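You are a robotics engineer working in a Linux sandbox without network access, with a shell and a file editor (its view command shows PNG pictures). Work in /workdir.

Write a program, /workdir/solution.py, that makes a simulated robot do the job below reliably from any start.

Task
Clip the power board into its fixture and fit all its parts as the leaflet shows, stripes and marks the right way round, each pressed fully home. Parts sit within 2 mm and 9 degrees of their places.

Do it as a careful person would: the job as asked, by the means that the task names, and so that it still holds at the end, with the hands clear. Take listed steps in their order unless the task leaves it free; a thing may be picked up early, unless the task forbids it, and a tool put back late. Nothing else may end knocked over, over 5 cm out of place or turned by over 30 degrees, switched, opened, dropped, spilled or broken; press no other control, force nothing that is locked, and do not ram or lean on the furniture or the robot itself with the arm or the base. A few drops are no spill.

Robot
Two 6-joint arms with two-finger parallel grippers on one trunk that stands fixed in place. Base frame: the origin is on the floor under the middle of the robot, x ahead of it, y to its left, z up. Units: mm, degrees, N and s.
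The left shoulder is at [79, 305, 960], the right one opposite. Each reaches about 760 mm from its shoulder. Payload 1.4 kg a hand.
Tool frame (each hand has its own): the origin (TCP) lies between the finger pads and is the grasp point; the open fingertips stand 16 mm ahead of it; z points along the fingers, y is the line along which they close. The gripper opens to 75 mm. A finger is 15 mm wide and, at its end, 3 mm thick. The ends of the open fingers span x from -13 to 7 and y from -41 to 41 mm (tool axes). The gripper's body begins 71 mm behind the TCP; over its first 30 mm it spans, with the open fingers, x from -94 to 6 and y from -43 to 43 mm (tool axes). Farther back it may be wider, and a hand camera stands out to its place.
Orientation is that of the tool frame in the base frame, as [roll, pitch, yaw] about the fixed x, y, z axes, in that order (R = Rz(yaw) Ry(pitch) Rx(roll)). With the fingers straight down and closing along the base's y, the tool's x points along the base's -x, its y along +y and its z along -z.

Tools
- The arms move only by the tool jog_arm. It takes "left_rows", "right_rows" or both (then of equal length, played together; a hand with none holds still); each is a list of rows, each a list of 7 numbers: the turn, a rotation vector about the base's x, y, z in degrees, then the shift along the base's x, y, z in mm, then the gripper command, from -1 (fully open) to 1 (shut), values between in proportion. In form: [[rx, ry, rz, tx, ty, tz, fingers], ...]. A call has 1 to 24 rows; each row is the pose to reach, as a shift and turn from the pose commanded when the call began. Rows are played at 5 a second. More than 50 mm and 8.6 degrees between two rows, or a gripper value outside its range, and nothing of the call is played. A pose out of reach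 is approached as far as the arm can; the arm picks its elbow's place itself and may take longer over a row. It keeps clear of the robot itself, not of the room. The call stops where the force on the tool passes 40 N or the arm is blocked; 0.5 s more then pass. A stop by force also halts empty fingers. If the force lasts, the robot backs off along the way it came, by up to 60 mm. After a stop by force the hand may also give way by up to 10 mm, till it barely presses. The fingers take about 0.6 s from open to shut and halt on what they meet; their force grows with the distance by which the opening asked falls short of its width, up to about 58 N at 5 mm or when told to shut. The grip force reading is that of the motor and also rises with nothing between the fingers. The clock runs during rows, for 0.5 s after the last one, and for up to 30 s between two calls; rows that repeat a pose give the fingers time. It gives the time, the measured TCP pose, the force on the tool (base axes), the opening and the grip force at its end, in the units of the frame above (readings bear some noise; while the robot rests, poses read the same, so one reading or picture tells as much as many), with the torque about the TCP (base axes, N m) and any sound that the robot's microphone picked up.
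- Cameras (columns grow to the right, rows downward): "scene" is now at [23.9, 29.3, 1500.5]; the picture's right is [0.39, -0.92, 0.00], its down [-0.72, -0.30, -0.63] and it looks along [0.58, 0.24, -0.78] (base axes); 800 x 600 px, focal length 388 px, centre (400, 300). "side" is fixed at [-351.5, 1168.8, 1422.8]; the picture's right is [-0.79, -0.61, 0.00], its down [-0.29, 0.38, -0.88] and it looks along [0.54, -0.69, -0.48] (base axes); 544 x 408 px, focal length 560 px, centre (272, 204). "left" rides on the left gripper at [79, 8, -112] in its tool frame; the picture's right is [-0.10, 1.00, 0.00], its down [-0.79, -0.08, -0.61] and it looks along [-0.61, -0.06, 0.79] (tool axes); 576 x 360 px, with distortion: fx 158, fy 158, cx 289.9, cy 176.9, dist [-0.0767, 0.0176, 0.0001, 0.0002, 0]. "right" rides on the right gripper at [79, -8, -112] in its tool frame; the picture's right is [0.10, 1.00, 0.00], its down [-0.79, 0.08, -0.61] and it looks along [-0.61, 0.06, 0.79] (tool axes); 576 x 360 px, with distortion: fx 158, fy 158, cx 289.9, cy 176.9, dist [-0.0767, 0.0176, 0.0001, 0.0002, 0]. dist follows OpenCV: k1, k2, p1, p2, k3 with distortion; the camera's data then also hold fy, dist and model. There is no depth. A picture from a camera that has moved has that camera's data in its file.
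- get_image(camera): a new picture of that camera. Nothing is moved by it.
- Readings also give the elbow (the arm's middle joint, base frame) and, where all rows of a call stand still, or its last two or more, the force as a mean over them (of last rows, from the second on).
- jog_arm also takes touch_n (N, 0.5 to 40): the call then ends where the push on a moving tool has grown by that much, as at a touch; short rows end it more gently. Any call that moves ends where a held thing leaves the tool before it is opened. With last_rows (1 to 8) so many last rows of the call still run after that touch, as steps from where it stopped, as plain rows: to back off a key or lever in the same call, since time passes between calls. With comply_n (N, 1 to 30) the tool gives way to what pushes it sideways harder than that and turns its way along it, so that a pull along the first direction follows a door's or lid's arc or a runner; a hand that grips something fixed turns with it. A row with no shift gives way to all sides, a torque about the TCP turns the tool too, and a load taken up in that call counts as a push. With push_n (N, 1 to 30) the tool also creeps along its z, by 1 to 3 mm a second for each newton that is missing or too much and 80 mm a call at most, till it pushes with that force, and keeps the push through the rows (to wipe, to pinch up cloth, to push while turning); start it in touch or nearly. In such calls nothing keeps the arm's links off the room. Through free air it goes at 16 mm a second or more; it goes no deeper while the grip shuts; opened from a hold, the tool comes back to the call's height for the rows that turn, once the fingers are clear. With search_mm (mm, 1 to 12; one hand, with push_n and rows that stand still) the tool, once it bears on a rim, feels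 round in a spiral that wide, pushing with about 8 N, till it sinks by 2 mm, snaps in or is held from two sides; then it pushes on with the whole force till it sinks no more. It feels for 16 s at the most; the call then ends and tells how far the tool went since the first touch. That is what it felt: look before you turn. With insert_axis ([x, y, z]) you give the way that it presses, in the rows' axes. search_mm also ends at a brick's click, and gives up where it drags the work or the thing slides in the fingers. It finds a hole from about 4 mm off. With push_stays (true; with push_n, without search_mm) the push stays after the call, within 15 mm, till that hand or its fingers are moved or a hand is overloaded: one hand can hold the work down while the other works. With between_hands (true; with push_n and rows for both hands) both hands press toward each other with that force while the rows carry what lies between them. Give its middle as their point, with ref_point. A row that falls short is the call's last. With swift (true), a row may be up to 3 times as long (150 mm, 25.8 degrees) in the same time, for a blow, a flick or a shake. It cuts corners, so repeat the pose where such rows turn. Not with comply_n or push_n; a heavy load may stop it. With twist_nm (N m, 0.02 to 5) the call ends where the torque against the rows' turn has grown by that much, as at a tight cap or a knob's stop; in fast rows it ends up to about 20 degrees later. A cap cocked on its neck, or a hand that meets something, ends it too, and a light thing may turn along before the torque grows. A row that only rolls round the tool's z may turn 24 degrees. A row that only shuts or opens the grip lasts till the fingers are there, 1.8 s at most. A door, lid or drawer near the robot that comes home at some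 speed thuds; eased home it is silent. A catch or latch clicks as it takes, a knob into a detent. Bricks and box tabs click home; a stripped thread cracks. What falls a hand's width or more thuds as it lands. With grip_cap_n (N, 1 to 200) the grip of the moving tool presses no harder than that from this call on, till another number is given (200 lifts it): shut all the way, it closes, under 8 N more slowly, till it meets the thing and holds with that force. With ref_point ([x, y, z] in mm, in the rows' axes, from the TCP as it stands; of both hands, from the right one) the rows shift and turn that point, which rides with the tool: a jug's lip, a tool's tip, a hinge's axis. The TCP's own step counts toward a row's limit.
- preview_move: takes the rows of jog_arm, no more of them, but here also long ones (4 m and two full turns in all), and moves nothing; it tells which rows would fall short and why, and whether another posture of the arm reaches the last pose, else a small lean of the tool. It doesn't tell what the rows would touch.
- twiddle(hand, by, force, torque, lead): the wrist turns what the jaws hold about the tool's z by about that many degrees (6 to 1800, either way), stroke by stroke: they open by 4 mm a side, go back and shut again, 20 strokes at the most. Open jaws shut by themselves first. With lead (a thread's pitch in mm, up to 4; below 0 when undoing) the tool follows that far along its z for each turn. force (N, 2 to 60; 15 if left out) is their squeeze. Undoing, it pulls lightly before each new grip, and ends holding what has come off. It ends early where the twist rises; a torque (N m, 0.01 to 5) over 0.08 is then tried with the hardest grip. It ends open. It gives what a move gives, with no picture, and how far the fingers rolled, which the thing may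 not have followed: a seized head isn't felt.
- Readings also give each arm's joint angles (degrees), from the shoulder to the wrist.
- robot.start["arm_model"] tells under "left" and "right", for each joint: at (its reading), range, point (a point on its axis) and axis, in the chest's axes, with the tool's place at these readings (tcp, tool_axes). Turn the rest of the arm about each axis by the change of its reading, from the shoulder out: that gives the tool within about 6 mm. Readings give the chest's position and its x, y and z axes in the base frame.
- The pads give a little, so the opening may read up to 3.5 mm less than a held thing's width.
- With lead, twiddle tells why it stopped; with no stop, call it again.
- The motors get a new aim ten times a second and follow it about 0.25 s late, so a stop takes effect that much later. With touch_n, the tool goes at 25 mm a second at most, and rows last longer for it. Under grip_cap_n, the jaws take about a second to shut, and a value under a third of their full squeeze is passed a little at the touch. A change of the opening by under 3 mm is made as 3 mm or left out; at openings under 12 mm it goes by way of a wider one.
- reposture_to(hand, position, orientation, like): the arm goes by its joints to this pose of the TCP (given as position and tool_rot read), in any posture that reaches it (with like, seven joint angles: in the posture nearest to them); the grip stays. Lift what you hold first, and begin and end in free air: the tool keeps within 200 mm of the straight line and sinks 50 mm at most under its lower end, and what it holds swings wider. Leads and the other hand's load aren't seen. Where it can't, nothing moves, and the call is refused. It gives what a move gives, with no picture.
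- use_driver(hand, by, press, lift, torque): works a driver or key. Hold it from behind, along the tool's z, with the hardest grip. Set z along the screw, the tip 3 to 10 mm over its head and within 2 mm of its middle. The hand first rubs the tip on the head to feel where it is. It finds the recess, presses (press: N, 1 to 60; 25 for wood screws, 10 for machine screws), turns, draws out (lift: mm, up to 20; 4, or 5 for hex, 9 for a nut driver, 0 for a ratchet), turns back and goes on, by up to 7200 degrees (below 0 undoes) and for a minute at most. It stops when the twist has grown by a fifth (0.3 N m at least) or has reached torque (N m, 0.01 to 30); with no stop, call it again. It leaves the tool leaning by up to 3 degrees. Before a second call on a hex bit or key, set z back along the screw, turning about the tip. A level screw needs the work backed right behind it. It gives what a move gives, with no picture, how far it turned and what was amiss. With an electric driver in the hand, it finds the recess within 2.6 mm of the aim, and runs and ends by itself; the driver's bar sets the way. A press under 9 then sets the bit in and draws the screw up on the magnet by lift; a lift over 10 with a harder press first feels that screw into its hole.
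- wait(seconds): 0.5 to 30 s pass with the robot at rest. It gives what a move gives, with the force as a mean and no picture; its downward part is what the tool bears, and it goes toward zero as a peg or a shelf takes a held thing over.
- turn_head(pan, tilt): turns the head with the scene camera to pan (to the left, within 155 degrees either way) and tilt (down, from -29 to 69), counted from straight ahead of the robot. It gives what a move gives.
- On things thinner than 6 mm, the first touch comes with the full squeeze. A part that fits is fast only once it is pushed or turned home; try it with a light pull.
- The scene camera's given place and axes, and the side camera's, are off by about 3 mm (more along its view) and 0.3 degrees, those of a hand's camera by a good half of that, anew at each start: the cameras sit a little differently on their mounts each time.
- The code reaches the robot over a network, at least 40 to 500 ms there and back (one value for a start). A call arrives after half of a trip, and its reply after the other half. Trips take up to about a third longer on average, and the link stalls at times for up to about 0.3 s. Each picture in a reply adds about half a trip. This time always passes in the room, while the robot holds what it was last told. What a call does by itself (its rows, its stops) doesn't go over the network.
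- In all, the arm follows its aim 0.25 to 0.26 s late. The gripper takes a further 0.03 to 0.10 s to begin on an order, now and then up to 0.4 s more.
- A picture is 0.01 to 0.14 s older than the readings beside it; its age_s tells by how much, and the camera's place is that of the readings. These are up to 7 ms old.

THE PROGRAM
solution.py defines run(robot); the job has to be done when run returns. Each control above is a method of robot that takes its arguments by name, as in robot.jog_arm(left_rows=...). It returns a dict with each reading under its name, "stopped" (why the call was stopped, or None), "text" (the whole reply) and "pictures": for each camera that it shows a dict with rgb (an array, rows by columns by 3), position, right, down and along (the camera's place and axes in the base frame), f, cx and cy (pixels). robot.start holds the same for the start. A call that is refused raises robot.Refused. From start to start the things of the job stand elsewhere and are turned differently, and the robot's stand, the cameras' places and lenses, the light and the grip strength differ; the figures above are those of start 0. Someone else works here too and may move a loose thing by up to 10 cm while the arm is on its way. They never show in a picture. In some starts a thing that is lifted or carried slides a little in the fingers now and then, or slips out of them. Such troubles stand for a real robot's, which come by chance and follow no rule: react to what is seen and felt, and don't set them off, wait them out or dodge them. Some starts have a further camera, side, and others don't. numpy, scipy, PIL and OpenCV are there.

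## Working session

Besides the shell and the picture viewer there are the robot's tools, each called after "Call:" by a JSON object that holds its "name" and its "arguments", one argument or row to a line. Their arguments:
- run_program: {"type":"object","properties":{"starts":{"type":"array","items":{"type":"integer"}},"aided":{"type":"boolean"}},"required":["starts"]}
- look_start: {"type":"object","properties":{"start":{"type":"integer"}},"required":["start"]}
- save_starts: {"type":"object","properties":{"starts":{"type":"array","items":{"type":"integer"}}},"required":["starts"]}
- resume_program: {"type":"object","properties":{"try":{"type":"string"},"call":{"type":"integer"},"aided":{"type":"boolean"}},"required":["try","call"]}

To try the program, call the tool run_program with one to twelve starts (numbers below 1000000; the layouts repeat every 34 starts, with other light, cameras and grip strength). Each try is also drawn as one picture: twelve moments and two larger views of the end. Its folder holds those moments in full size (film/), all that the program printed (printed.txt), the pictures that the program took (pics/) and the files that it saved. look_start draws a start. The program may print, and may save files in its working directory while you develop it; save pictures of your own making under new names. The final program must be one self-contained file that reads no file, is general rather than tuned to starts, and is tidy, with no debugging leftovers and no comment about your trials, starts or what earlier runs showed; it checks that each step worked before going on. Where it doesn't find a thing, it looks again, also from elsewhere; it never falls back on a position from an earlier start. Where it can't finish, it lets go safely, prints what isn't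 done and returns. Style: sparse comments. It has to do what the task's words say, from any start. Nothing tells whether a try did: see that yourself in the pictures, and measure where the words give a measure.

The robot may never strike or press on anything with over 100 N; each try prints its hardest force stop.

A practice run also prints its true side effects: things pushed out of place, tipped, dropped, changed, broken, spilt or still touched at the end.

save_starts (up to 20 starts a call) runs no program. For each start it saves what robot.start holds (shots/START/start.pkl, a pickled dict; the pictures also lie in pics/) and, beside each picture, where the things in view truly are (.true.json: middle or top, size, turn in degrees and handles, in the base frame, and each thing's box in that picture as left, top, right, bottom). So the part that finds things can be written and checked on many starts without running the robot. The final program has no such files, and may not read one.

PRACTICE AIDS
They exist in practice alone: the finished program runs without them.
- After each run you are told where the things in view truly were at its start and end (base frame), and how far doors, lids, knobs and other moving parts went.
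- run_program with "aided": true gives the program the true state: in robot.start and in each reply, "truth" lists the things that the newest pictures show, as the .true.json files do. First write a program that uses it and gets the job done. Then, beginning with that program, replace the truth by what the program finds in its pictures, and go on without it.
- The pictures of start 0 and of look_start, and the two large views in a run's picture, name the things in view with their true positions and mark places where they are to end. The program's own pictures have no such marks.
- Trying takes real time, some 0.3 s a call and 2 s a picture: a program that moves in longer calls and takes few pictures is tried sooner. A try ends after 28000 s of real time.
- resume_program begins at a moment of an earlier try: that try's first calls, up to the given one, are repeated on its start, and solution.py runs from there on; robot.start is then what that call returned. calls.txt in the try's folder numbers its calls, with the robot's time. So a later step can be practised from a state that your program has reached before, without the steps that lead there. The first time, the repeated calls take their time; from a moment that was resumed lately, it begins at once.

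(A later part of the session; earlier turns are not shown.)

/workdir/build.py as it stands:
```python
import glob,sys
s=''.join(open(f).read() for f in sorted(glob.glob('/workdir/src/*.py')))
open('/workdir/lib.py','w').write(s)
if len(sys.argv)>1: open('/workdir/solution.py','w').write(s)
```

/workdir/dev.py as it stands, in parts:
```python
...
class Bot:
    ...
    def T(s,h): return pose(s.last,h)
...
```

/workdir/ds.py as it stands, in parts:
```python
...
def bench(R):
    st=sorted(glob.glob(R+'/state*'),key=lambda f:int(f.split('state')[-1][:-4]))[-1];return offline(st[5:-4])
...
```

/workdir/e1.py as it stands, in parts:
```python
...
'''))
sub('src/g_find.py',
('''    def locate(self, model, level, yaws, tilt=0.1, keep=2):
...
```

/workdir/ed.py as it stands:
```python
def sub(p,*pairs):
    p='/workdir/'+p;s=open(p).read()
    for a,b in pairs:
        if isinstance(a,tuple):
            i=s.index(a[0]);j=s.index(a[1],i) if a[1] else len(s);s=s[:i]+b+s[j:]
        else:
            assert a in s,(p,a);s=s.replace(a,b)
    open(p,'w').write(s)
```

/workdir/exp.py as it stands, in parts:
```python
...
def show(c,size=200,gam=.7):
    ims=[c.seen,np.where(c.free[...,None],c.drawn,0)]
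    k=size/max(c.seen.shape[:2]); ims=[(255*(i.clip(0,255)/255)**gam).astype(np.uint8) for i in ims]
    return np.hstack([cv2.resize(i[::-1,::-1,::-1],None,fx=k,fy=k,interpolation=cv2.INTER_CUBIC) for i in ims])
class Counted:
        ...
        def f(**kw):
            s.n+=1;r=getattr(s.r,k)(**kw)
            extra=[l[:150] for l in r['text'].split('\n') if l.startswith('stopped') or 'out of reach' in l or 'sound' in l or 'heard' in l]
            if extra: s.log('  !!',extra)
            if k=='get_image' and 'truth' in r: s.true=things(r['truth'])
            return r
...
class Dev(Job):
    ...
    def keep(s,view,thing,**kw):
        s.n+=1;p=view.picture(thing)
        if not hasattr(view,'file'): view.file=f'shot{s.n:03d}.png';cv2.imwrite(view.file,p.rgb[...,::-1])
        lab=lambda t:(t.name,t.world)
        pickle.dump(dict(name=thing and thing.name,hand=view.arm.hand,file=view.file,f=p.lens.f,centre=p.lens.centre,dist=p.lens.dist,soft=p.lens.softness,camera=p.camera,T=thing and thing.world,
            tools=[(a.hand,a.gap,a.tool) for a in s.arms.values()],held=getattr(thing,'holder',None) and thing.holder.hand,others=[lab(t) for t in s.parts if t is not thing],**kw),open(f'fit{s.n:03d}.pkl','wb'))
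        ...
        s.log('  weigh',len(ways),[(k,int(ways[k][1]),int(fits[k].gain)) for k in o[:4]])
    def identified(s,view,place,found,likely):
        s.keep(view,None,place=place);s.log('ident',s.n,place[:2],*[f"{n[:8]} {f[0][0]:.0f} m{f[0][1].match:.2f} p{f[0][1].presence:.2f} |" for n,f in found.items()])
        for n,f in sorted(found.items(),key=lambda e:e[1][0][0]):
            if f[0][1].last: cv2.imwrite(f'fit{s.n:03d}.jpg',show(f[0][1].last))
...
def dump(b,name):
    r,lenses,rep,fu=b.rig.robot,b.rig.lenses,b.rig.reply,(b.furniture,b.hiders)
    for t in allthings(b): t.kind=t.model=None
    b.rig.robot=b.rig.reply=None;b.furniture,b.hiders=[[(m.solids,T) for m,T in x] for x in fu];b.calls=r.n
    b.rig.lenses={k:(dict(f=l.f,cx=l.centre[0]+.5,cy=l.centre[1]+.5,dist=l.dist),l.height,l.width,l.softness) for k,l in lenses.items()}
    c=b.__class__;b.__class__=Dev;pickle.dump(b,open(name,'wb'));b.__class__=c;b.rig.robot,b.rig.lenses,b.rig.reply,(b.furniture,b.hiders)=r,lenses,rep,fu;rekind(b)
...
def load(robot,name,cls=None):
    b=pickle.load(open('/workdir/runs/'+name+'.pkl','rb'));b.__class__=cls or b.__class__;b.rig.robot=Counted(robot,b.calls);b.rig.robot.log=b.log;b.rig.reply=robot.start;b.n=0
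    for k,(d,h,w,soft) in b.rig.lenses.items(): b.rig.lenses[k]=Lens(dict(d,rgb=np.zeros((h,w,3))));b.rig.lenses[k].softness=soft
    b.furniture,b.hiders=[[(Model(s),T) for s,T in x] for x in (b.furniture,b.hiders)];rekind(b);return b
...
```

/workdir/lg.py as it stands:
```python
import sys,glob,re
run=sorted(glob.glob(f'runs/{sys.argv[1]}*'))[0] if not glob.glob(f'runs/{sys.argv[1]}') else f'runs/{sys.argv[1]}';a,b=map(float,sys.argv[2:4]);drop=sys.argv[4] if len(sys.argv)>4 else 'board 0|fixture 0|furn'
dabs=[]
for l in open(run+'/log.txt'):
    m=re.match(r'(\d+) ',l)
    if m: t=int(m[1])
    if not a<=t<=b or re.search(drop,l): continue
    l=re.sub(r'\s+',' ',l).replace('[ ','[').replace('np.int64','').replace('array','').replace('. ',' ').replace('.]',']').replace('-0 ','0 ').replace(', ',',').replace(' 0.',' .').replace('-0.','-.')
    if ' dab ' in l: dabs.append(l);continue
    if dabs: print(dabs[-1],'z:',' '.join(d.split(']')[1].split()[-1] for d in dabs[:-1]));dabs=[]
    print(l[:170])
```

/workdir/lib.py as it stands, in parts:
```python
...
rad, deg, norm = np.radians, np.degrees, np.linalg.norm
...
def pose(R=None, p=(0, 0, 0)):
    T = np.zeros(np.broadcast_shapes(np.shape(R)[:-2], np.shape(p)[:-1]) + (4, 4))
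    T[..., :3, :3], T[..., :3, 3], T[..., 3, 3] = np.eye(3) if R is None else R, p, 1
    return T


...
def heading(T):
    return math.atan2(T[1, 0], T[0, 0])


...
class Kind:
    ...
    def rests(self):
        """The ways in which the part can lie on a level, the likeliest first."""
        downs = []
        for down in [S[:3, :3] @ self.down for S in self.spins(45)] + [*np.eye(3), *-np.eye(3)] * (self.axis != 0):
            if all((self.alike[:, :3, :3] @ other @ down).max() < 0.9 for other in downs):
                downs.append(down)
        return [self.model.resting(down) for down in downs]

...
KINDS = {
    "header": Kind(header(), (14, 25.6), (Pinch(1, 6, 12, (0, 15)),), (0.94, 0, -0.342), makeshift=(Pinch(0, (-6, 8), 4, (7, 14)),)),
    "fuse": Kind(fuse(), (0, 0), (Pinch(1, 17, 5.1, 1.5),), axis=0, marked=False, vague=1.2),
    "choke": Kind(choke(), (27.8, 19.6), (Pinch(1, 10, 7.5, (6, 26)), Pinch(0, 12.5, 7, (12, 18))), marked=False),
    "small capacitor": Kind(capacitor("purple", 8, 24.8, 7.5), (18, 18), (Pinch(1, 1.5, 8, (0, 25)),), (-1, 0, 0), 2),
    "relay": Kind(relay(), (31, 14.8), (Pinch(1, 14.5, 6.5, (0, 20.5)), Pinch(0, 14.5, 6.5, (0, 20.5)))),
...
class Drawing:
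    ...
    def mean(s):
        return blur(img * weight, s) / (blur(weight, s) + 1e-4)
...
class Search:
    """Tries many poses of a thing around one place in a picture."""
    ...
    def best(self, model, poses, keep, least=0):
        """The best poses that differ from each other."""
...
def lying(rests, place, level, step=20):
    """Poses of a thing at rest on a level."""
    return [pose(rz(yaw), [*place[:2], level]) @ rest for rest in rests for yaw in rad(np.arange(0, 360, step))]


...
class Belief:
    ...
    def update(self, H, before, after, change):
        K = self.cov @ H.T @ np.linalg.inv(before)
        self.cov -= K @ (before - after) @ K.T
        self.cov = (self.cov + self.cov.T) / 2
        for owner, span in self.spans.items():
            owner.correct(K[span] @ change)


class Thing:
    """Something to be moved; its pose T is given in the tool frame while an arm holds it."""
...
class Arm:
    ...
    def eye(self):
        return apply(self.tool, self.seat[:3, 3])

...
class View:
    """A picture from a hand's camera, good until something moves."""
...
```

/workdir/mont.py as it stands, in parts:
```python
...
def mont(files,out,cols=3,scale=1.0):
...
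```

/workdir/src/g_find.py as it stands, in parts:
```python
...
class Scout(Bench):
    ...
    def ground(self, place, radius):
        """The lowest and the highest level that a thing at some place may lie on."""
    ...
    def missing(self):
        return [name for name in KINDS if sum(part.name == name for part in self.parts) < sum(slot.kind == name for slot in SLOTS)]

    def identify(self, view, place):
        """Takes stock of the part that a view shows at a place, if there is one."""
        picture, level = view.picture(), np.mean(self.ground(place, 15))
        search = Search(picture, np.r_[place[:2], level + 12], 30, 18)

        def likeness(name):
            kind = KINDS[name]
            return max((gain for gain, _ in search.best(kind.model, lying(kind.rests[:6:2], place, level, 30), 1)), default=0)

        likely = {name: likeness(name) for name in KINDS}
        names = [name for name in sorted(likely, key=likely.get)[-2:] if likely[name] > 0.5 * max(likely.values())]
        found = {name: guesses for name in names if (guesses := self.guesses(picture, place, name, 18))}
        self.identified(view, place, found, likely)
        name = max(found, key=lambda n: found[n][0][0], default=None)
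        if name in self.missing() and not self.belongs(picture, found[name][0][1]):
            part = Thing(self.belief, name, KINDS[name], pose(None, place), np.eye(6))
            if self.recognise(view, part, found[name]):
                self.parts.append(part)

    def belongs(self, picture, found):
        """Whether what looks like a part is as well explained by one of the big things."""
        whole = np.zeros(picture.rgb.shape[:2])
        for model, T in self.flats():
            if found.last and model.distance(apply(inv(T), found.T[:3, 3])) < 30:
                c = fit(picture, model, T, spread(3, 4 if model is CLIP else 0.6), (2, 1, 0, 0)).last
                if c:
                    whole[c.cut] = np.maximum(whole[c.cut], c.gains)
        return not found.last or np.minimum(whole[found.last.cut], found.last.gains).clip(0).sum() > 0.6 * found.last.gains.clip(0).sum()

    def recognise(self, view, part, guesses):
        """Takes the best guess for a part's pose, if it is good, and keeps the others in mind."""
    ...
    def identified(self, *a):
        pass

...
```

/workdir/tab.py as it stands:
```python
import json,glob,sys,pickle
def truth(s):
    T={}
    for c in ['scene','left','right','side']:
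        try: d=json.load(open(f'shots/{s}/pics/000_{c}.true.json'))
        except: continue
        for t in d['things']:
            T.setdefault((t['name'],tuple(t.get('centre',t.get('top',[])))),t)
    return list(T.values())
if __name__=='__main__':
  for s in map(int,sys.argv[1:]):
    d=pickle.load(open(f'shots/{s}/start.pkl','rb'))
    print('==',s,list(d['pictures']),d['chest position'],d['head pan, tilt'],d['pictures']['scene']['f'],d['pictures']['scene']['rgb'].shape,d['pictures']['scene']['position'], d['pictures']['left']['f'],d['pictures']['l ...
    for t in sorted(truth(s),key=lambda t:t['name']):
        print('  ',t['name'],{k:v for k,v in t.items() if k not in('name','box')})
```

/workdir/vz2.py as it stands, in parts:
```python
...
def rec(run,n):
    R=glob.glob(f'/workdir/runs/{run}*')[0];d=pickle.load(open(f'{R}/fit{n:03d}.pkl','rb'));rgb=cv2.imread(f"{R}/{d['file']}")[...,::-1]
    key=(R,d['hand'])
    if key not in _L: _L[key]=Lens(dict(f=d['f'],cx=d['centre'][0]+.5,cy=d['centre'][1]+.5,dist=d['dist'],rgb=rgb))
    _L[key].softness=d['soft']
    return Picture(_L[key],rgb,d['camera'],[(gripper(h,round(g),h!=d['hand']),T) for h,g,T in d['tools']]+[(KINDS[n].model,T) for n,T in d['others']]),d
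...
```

View /workdir/v/a.png

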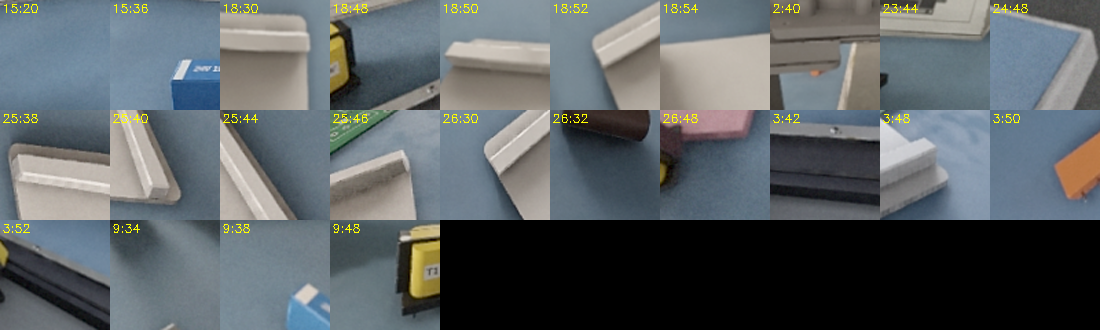

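```bash
cd /workdir && python - <<'E'
from ed import sub
sub('src/g_find.py',(('    def identify(self, view, place):','    def belongs('),'''    def classify(self, picture, place):
        """The kind of part that a picture shows at a place, with the guesses at its pose."""
        level = np.mean(self.ground(place, 15))
        search = Search(picture, np.r_[place[:2], level + 12], 30, 20)

        def likeness(name):
            kind = KINDS[name]
            return max((gain for gain, _ in search.best(kind.model, lying(kind.rests[:6:2], place, level, 30), 1)), default=0)

        likely = {name: likeness(name) for name in KINDS}
        names = [name for name in sorted(likely, key=likely.get)[-3:] if likely[name] > 0.4 * max(likely.values())]
        found = {name: guesses for name in names if (guesses := self.guesses(picture, place, name, 20))}
        self.identified(place, found, likely)
        return max(found.items(), key=lambda item: item[1][0][0], default=(None, []))

    def identify(self, view, place):
        """Takes stock of the part that a view shows at a place, if there is one."""
        picture = view.picture()
        name, guesses = self.classify(picture, place)
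        if name in self.missing() and not self.belongs(picture, guesses[0][1]):
            part = Thing(self.belief, name, KINDS[name], pose(None, place), np.eye(6))
            if self.recognise(view, part, guesses):
                self.parts.append(part)

'''))
sub('exp.py',('def identified(s,view,place,found,likely):\n        s.keep(view,None,place=place)','def identified(s,place,found,likely):\n        s.keep(View.last,None,place=place,true=View.last.true,k=0)'))
E
python build.py; cat > ev.py <<'E'
from ds import *
from multiprocessing import Pool
cv2.setNumThreads(1)
def one(R):
    out=[]
    for R,n,b,d,t,T0 in cases(R):
        if ONLY and (R,n) not in ONLY: continue
        if R!=Rx(R): continue
        P=rec(R,n)[0];got={};b.identified=lambda place,found,likely:got.update(found=found,likely=likely);t0=time.process_time()
        name,g=b.classify(P,d['place']);e=g[0][1] if g else None
        r=dict(R=R,n=n,true=t,name=name,likely=got['likely'],all={k:(v[0][0],v[0][1].gain,v[0][1].match,v[0][1].presence) for k,v in got['found'].items()},cpu=time.process_time()-t0,off=t and norm(t['centre'][:2]-d['place'][:2]))
        if e: r.update(T=e.T,Ts=[x[1].T for x in g],bel=b.belongs(P,e),im=show(e.last,110) if e.last else None)
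        out.append(r)
    return out
ONLY=None;Rx=lambda R:R
if __name__=='__main__':
    Rs=sorted(f[5:] for f in glob.glob(f'runs/{sys.argv[1]}*'))
    import ds;_c=ds.cases
    def cases(R):
        return (c for c in _c(R) if c[0]==R)
    with Pool(2) as p: res=sum(p.map(one,Rs,1),[])
    pickle.dump(res,open('ev.pkl','wb'))
E
cat > evs.py <<'E'
from ds import *
res=pickle.load(open('ev.pkl','rb'));print(len(res),'cpu',np.mean([r['cpu'] for r in res]));ims=[];good={}
def right(T,t):
    y=(deg(heading(T))-t['yaw']+180)%360-180;ti=deg(math.acos(T[2,2].clip(-1,1)))-t['tilt']
    if t['name']=='fuse': return abs((y+90)%180-90)<15
    if t['name']=='choke': y=(y+90)%180-90
    return 'capac' in t['name'] or abs(y)<15 and abs(ti)<15
for r in res:
    t=r['true'];a=r['all'].get(r['name']);acc=a and not r['bel'] and a[2]>.4 and a[3]>.45 and a[1]>30
    if t and r['off']>22 and not acc: continue
    tag='' if not t and not acc else 'FALSE' if not t else 'KIND' if t['name']!=r['name'] else 'REJ' if not acc else '' if right(r['T'],t) else 'pose' if any(right(T,t) for T in r['Ts']) else 'POSE'
    if t and not tag: good.setdefault(t['name'],[]).append(a[1:])
    if tag:
        print(r['R'][9:],r['n'],tag,t and t['name'][:8],r.get('bel') and 'bel' or '',*[f"{k[:7]} {v[0]:.0f} {v[1]:.0f} {v[2]:.2f} {v[3]:.2f} |".replace('0.','.') for k,v in sorted(r['all'].items(),key=lambda i:-i[1][0])[:2 if tag=='KIND' else 1]],(int(r['likely'][t['name']]),int(max(r['likely'].values()))) if tag=='KIND' else '')
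        if r.get('im') is not None and tag!='pose': i=r['im'].copy();cv2.putText(i,f"{r['R'][9:]}:{r['n']}",(2,12),0,.4,(0,255,255),1);ims.append(i)
for k,v in good.items(): print(k[:8],len(v),np.percentile(v,(0,10,50),axis=0).T.round(2).tolist())
mont(ims[:40],'v/a.png',5,1)
E
export OMP_NUM_THREADS=1 OPENBLAS_NUM_THREADS=1; time timeout 575 python ev.py 038; rm -f v/*; python evs.py
```

```text
real	9m35.016s
user	0m0.446s
sys	0m0.035s
Traceback (most recent call last):
  File "/workdir/evs.py", line 2, in <module>
    res=pickle.load(open('ev.pkl','rb'));print(len(res),'cpu',np.mean([r['cpu'] for r in res]));ims=[];good={}
                    ~~~~^^^^^^^^^^^^^^^
FileNotFoundError: [Errno 2] No such file or directory: 'ev.pkl'
```

```bash
cd /workdir && pkill -f ev.py; head -12 src/a_geometry.py; export OMP_NUM_THREADS=1 OPENBLAS_NUM_THREADS=1; (nohup python ev.py 038 > ev.log 2>&1 &) ; python lg.py 036_start17 360 420 'dab|board|weigh' | cut -c1-110;  python lg.py 036_start22 150 400 'dab|board|weigh' | tail -22 | cut -c1-110
```

```text
"""Clips the power board into its fixture and fits its parts as the leaflet shows."""
import itertools
import math
from dataclasses import dataclass, field, replace
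from functools import cached_property, lru_cache, partial

import cv2
import numpy as np
from scipy.linalg import block_diag
from scipy.spatial import ConvexHull
from scipy.spatial.transform import Rotation

366 ident 60 [335.6 15.8] three-wa 605 m0.86 p0.92 | 
366 == 8 fit the header call 164 cpu 117 MB 224 
374 see 61 r header .93 384 .96 [-1 -1 0 0 0 2] |T 0 -2 1 y1 t0 
374 plan header inf None None 
381 see 62 r header .88 206 .89 [0 1 -1 -2 0 1] |T -1 -1 1 y2 t0 
383 see 63 r header .85 155 .9 [1 0 0 0 0 0] |T -1 0 0 y3 t-1 
387 seize right True 23.2 24 [0 -.3 0 .2 0 0 ] 
388 see 64 r header .75 -11 .73 [-1 0 0 0 6 1] |T -1 -1 1 y4 t4 
401 see 65 r header .92 176 .76 [1 0 4 2 0 -1] |T -1 1 0 y-1 t0 
415 see 66 l header .91 487 .92 [0 -1 1 -2 -1 1] |T 0 1 0 y2 t-1 
415 plan header 1.28 left ((24),([-12.4,0 ,19.6,0 ,132.2,0 ])) 
234 see 34 r relay .66 186 .78 [-2 0 -1 -3 2 -4] |T 0 -1 0 y-1 t-2 
239 see 35 l header .85 321 .75 [0 0 0 1 -1 0] |T -1 0 -2 y-3 t1 
247 see 36 l header .97 325 .95 [-1 -1 -2 -1 0 1] |T 1 0 -1 y-2 t1 
252 see 37 l header .97 259 .7 [0 1 0 0 0 0] |T 1 0 -2 y-1 t1 
257 seize left True 23.1 24 [0 -.4 0 -.1 0 -.2] 
259 see 38 l header .98 162 -.46 [0 0 0 0 0 0] |T 0 0 -1 y-1 t1 
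259 see 39 l header .98 160 -.47 [0 0 0 0 0 0] |T 0 0 -1 y-1 t1 
270 see 40 l header .96 207 .91 [0 2 0 1 0 0] |T 0 1 0 y1 t0 
274 see 41 l header .96 549 .94 [0 0 0 0 0 0] |T 0 1 0 y1 t-1 
278 see 42 l fuse .82 246 .87 [3 0 -3 -2 -6 -2] |T 0 -1 0 y179 t61 
287 see 43 l fuse .94 166 .89 [-1 0 0 0 -1 0] |T 0 -1 0 y179 t60 
290 see 44 l fuse .91 142 .86 [0 0 0 -1 0 -1] |T 0 -1 0 y179 t61 
293 seize left True 8.7 10 [0 -.1 -.1 0 0 0 ] 
295 see 45 l fuse .51 -7 -.53 [0 0 0 0 0 0] |T -1 -1 0 y-180 t61 
295 see 46 l fuse .26 4 -.02 [0 0 0 0 0 0] |T -1 -1 0 y-180 t61 
295 TROUBLE there is nowhere to put the fuse down 
295 TROUBLE there is nowhere to put the fuse down 
295 TROUBLE there is nowhere to put the fuse down 
295 TROUBLE there is nowhere to put the fuse down 
295 TROUBLE there is nowhere to put the fuse down 
295 TROUBLE there is nowhere to put the fuse down 
295 FAILED there is nowhere to put the fuse down 
```

```bash
cd /workdir && python lg.py 036_start17 416 600 'dab|weigh' | cut -c1-100 | head -50; top -bn1 | head -10 | tail -4
```

```text
421 see 67 l header .84 136 .97 [0 0 -1 1 0 0] |T -1 1 1 y1 t-1 
423 see 68 l header .84 86 .96 [0 0 0 0 0 0] |T -1 1 1 y1 t0 
428 seize left True 23.2 24 [0 .5 0 .2 0 0 ] 
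439 see 69 r board .86 1135 .8 
439 see 70 l board .84 666 .83 
439 see 71 r header .94 207 .71 [0 0 1 0 -1 -1] |T 0 0 1 y-1 t0 
439 see 72 l header .79 36 .95 [0 0 0 0 0 0] |T 0 0 0 y-1 t0 
439 see 73 l header .0 0 .0 [0 0 0 0 0 0] |T 0 0 0 y-1 t0 
439 gauged [-11.3 -.2 18 -1.1 132.7 .1] moved [0.1 .1 .1 .3 -.5 -.8] 
439 plan header .42 inf None 
448 see 74 l board .74 3781 .78 
448 see 75 l header .78 1 .89 |T 0 0 0 y-1 t-1 
448 shift 2.55 
458 see 76 r board .84 681 .77 
458 see 77 r header .74 39 .94 [0 1 1 0 0 0] |T 0 1 2 y-1 t2 
458 see 78 l header .72 96 .9 [0 0 0 -1 1 0] |T 0 0 2 y-1 t1 
458 see 79 l header .75 89 .93 [0 0 0 -1 1 0] |T 0 0 2 y-1 t1 
480 see 80 r board .85 4065 .9 
480 see 81 r header .94 296 .88 [1 0 0 0 -1 0] |T 0 0 1 y0 t0 
480 see 82 l header .68 4 .76 [0 0 0 0 0 0] |T 0 0 1 y0 t0 
480 see 83 l header .51 10 .63 [0 0 0 0 0 0] |T 0 0 1 y0 t0 
480 gauged [-11.1 -1 17.6 -1.1 132.8 .5] moved [-.1 .7 .5 -.4 -.1 -.1] 
480 plan header .51 inf None 
495 see 84 l board .74 3627 .77 
495 see 85 l header .68 -28 .86 |T 1 0 1 y-1 t-1 
495 shift 5.93 
504 see 86 r board .84 2959 .88 
504 see 87 l board .79 1146 .8 
504 see 88 r header .86 204 .79 [0 0 -1 0 0 1] |T 0 2 1 y180 t0 
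504 see 89 l header .72 11 1.0 [0 0 0 0 0 0] |T 0 3 1 y180 t0 
504 see 90 l header .39 -62 -.32 [0 0 0 0 0 0] |T 0 3 1 y180 t0 
520 see 91 l board .76 281 .87 
520 see 92 r header .78 12 .72 [0 0 0 0 0 -1] |T -1 2 1 y179 t-1 
520 see 93 l header .84 124 .98 [0 0 0 0 0 0] |T -1 2 1 y179 t0 
520 see 94 l header .84 125 .98 [0 0 0 0 0 0] |T -1 2 1 y179 t0 
520 gauged [11.6 .8 18.7 164.3 1.3 -72.7] moved [0.3 -.2 -1.2 -.8 .1 -180 ] 
520 plan header inf inf None 
520 TROUBLE there is nowhere to put the header down 
520 plan header inf inf None 
520 TROUBLE there is nowhere to put the header down 
520 plan header inf inf None 
520 TROUBLE there is nowhere to put the header down 
520 plan header inf inf None 
520 TROUBLE there is nowhere to put the header down 
520 plan header inf inf None 
520 TROUBLE there is nowhere to put the header down 
520 plan header inf inf None 
520 TROUBLE there is nowhere to put the header down 
520 FAILED there is nowhere to put the header down 
  PID USER      PR  NI    VIRT    RES    SHR S  %CPU  %MEM     TIME+ COMMAND
 3677 agent     20   0  539044 215580  27920 R  95.4   5.3   3:45.78 python3.13
 3678 agent     20   0  484664 161092  27920 R  95.4   3.9   3:46.20 python3.13
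    1 root      10 -10   65484  13232   9900 S   0.0   0.3   0:40.32 process_a+
```

```bash
cd /workdir; pgrep -f ev.py; cat ev.log; ls -la ev.pkl; python lg.py 036_start17 500 521 'dab|board|plan|TROUBLE' | cut -c1-100
```

```text
-rw-r--r-- 1 agent agent 21264439 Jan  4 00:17 ev.pkl
504 weigh 4 [(3,-50,196),(0,0,135),(2,-50,54),(1,-50,-65)] 
504 see 88 r header .86 204 .79 [0 0 -1 0 0 1] |T 0 2 1 y180 t0 
504 weigh 2 [(0,0,21),(1,-10,18)] 
504 see 89 l header .72 11 1.0 [0 0 0 0 0 0] |T 0 3 1 y180 t0 
504 see 90 l header .39 -62 -.32 [0 0 0 0 0 0] |T 0 3 1 y180 t0 
520 weigh 2 [(0,0,12),(1,-13,-19)] 
520 see 92 r header .78 12 .72 [0 0 0 0 0 -1] |T -1 2 1 y179 t-1 
520 weigh 2 [(0,0,126),(1,-45,124)] 
520 see 93 l header .84 124 .98 [0 0 0 0 0 0] |T -1 2 1 y179 t0 
520 see 94 l header .84 125 .98 [0 0 0 0 0 0] |T -1 2 1 y179 t0 
520 gauged [11.6 .8 18.7 164.3 1.3 -72.7] moved [0.3 -.2 -1.2 -.8 .1 -180 ] 
520 FAILED there is nowhere to put the header down 
```

```bash
cd /workdir && rm -f v/*; python evs.py
```

```text
364 cpu 3.4755649873598906
13 17 KIND large ca  fuse 112 48 .83 .57 | header -2 -45 .50 -.03 | (10, 136)
13 19 REJ choke  choke 461 23 .58 .65 | 
13 25 REJ large ca  large c 240 20 .53 .69 | 
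13 26 REJ fuse  fuse 92 -7 .46 .79 | 
13 33 POSE regulato  regulat 475 412 .66 .46 | 
13 37 KIND small ca bel fuse 34 -54 .84 .11 | (19, 152)
15 27 POSE fuse  fuse 305 154 .86 .95 | 
15 28 pose regulato  regulat 2394 1786 .96 .92 | 
15 32 KIND small ca bel fuse 224 123 .97 .61 | header 122 59 .81 .69 | (132, 132)
15 36 FALSE None  relay 258 65 .41 .70 | 
15 40 KIND large ca  fuse 124 72 .72 .83 | header 20 -38 .59 .40 | (21, 183)
15 45 KIND three-wa  header 186 207 .79 -.27 | fuse 129 76 .71 -.19 | (0, 94)
18 16 KIND regulato  fuse 156 143 .73 .50 | (12, 45)
18 30 FALSE None  regulat 451 353 .70 .66 | 
18 31 FALSE None  header 283 318 .86 .89 | 
18 36 KIND transfor  choke 282 116 .76 .66 | header 103 -29 .61 .57 | (0, 309)
18 42 KIND large ca  header 78 24 .66 .32 | fuse 65 50 .81 .75 | (9, 142)
18 48 FALSE None  regulat 224 154 .77 .66 | 
18 50 FALSE None  fuse 98 72 .79 .77 | 
18 51 FALSE None  header 195 179 .79 .87 | 
18 52 FALSE None  regulat 396 284 .83 .54 | 
18 53 FALSE None  fuse 60 36 .69 .71 | 
2 16 KIND header  (0, 0)
2 17 KIND header  (0, 0)
2 18 KIND transfor  (0, 0)
2 19 KIND transfor  (0, 0)
2 20 KIND regulato  (0, 0)
2 21 KIND regulato  (0, 0)
2 22 KIND relay  header 211 136 .95 .91 | regulat 208 105 .79 -.27 | (0, 95)
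2 23 KIND relay bel header 74 68 .91 -.26 | regulat 51 20 .65 .42 | (0, 23)
2 24 KIND small ca  choke 35 33 .92 -.92 | header 19 15 .93 -.71 | (0, 6)
2 25 KIND small ca  (0, 0)
2 26 KIND relay  (0, 0)
2 27 KIND relay  (0, 0)
2 28 KIND three-wa  (0, 0)
2 29 KIND three-wa  (0, 0)
2 30 KIND large ca  (0, 0)
2 31 KIND large ca  (0, 0)
2 32 KIND choke  (0, 0)
2 33 KIND choke  (0, 0)
2 34 KIND large ca  header 315 229 .66 .69 | fuse 164 133 .82 .48 | (0, 93)
2 35 KIND large ca  fuse 15 -29 .67 .18 | header -16 -94 .34 -.09 | (0, 104)
2 36 KIND four-way  regulat 191 79 .71 .78 | header 128 80 .76 .60 | (0, 116)
2 37 KIND four-way  regulat 98 80 .88 .83 | fuse 90 75 .94 .81 | (0, 38)
2 38 KIND small ca  (0, 0)
2 39 KIND small ca  transfo 806 369 .87 .91 | (24, 203)
2 41 FALSE None  four-wa 143 73 .89 .89 | 
23 23 KIND small ca  regulat 435 250 .91 .31 | fuse 301 165 .97 .51 | (0, 148)
23 27 KIND three-wa  header 242 202 .93 -1.16 | fuse 175 89 .83 -.30 | (0, 148)
23 37 REJ fuse bel fuse 215 138 .94 .70 | 
24 27 REJ small ca  small c 59 13 .65 .55 | 
24 28 KIND transfor  header 73 -2 .53 .49 | regulat -132 -229 .59 .38 | (0, 159)
24 29 KIND transfor  fuse 193 63 .90 -.75 | header 69 27 .63 -.36 | (0, 155)
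24 39 KIND four-way  large c 1400 375 .77 .91 | header 274 64 .83 -.19 | (233, 406)
25 21 pose four-way  four-wa 1063 400 .94 .99 | 
25 38 FALSE None  header 132 96 .61 .73 | 
25 39 FALSE None  header 162 143 .72 .76 | 
25 40 FALSE None  fuse 103 61 .72 .62 | 
25 41 FALSE None  large c 448 303 .89 .65 | 
25 45 FALSE None  large c 438 294 .86 .61 | 
25 46 FALSE None  header 236 201 .87 .56 | 
25 47 FALSE None  header 172 162 .74 .91 | 
26 27 KIND regulato bel fuse 156 74 .94 .41 | regulat 105 14 .79 .72 | (78, 78)
26 30 FALSE None  regulat 567 422 .83 .84 | 
26 31 FALSE None  header 213 177 .84 .80 | 
26 34 KIND small ca  fuse 120 67 .74 .93 | (2, 125)
26 35 KIND small ca  fuse 125 71 .74 .93 | (0, 126)
3 17 KIND small ca bel header 300 337 .71 .59 | fuse 163 80 .65 -.66 | (30, 106)
3 26 pose relay  relay 487 200 .90 .72 | 
3 28 KIND regulato  header 72 70 .42 -.24 | fuse 18 7 .63 .31 | (0, 59)
3 29 KIND regulato  fuse 36 10 .83 -.01 | (0, 47)
3 44 KIND fuse  small c 127 81 .77 .51 | fuse 100 -91 .34 .00 | (126, 136)
3 49 FALSE None  header 68 70 .68 .89 | 
3 50 FALSE None  four-wa 1670 526 .91 .99 | 
4 18 REJ regulato  regulat 1296 1055 .91 .45 | 
4 23 KIND fuse  choke 220 -53 .58 .68 | header 175 103 .77 -.21 | (125, 214)
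4 39 KIND large ca  choke 290 94 .76 .71 | regulat 224 21 .48 .23 | (0, 144)
9 22 pose regulato  regulat 1761 1297 .86 .74 | 
9 32 REJ large ca  large c 462 -22 .43 .84 | 
9 44 KIND fuse  large c -34 -437 .41 .51 | fuse -113 -121 .38 .07 | (95, 95)
9 49 FALSE None  transfo 2551 686 .71 .91 | 
large ca 32 [[60.93, 90.02, 173.59], [0.5, 0.61, 0.75], [0.6, 0.69, 0.89]]
choke 19 [[111.26, 117.89, 278.53], [0.58, 0.64, 0.78], [0.52, 0.59, 0.78]]
transfor 30 [[361.27, 517.03, 830.93], [0.69, 0.81, 0.87], [0.79, 0.84, 0.94]]
header 20 [[212.92, 333.49, 429.09], [0.86, 0.91, 0.94], [0.72, 0.84, 0.92]]
fuse 14 [[32.99, 108.26, 211.55], [0.68, 0.7, 0.84], [0.54, 0.73, 0.93]]
four-way 23 [[277.31, 334.02, 516.83], [0.82, 0.85, 0.89], [0.9, 0.96, 0.98]]
small ca 33 [[33.17, 47.12, 92.03], [0.59, 0.65, 0.72], [0.52, 0.73, 0.78]]
relay 36 [[89.1, 121.8, 233.15], [0.71, 0.82, 0.87], [0.54, 0.67, 0.79]]
three-wa 18 [[79.99, 121.54, 216.88], [0.74, 0.83, 0.88], [0.6, 0.67, 0.89]]
regulato 13 [[394.3, 629.01, 1329.99], [0.66, 0.84, 0.9], [0.69, 0.71, 0.79]]
```

View /workdir/v/a.png

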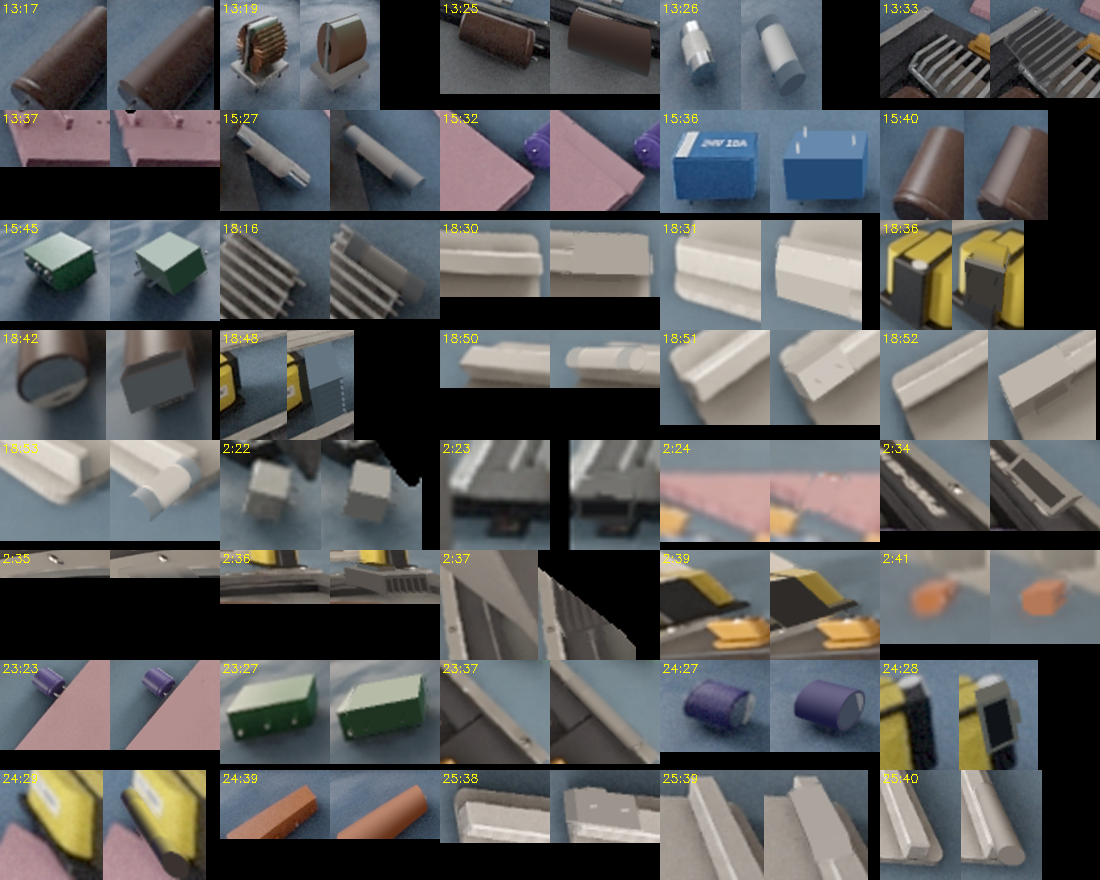

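```bash
cd /workdir && head -22 runs/038_start2/log.txt | cut -c1-80; for d in runs/038*; do grep fixture $d/log.txt | awk '{printf "%s ",$6}' | sed 's/0\././g'; echo; done; rm -f v/*; python - <<'E'
import cv2,numpy as np
from ds import *
i=cv2.imread('runs/038_start2/odd001.jpg');cv2.imwrite('v/a.png',cv2.resize(i,None,fx=.8,fy=.8,interpolation=cv2.INTER_AREA));print(tw(bench('runs/038_start2').fixture.T))
E
```

```text
0 == 0 find the things call 0 cpu 0 MB 127
9  furn [(2197, 0.5)]
9  furn [(801, 0.82)]
9  furn [(727, 0.86)]
19   see 2 l fixture 0.77 1799 0.9 
23   see 3 l fixture 0.67 2739 0.74 
26   see 4 l fixture 0.82 2093 0.85 
31   see 5 l fixture 0.82 1630 0.84 
33   see 6 l fixture 0.78 1433 0.89 
36   see 7 l fixture 0.75 1826 0.91 
39   see 8 l fixture 0.78 1584 0.91 
51   see 9 r fixture 0.69 2419 0.78 
55   see 10 r fixture 0.71 1750 0.71 
58   see 11 r fixture 0.77 1996 0.82 
61   see 12 r fixture 0.64 692 0.51 
64   see 13 r fixture 0.7 781 0.61 
67   see 14 r fixture 0.82 2171 0.85 
70   see 15 r fixture 0.84 2380 0.87 
73 ident 16 [301.5 -70.5]
81 ident 18 [ 342.5 -352.3]
86 ident 20 [ 268.3 -273.4]
93 ident 22 [410.6 -91.4]
.83 .86 .87 .79 .81 .81 .76 .76 .77 .82 .7 .64 .84 .81 
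.81 .87 .79 .75 .85 .77 .76 .76 .7 .65 .69 .74 .78 .88 
.75 .81 .77 .75 .71 .75 .73 .75 .78 .8 .73 .75 .82 .82 
.77 .67 .82 .82 .78 .75 .78 .69 .71 .77 .64 .7 .82 .84 
.74 .71 .76 .71 .6 .62 .72 .82 .7 .8 .78 .4 .32 .17 
.78 .82 .83 .82 .74 .79 .77 .78 .77 .78 .81 .75 .49 .68 
.79 .8 .87 .77 .73 .78 .81 .88 .83 .9 .81 .74 .88 .82 
.76 .78 .79 .81 .71 .72 .74 .8 .68 .59 .73 .77 .76 .83 
.73 .77 .72 .7 .7 .69 .78 .7 .74 .73 .58 .75 .77 .8 
.82 .7 .8 .81 .76 .81 .76 .64 .66 .67 .78 .75 .76 .77 
.8 .77 .76 .75 .79 .7 .84 .83 .7 .87 .79 .79 .74 .72 
[433.9  84.2 751.1  -0.    0.  -88.2]
```

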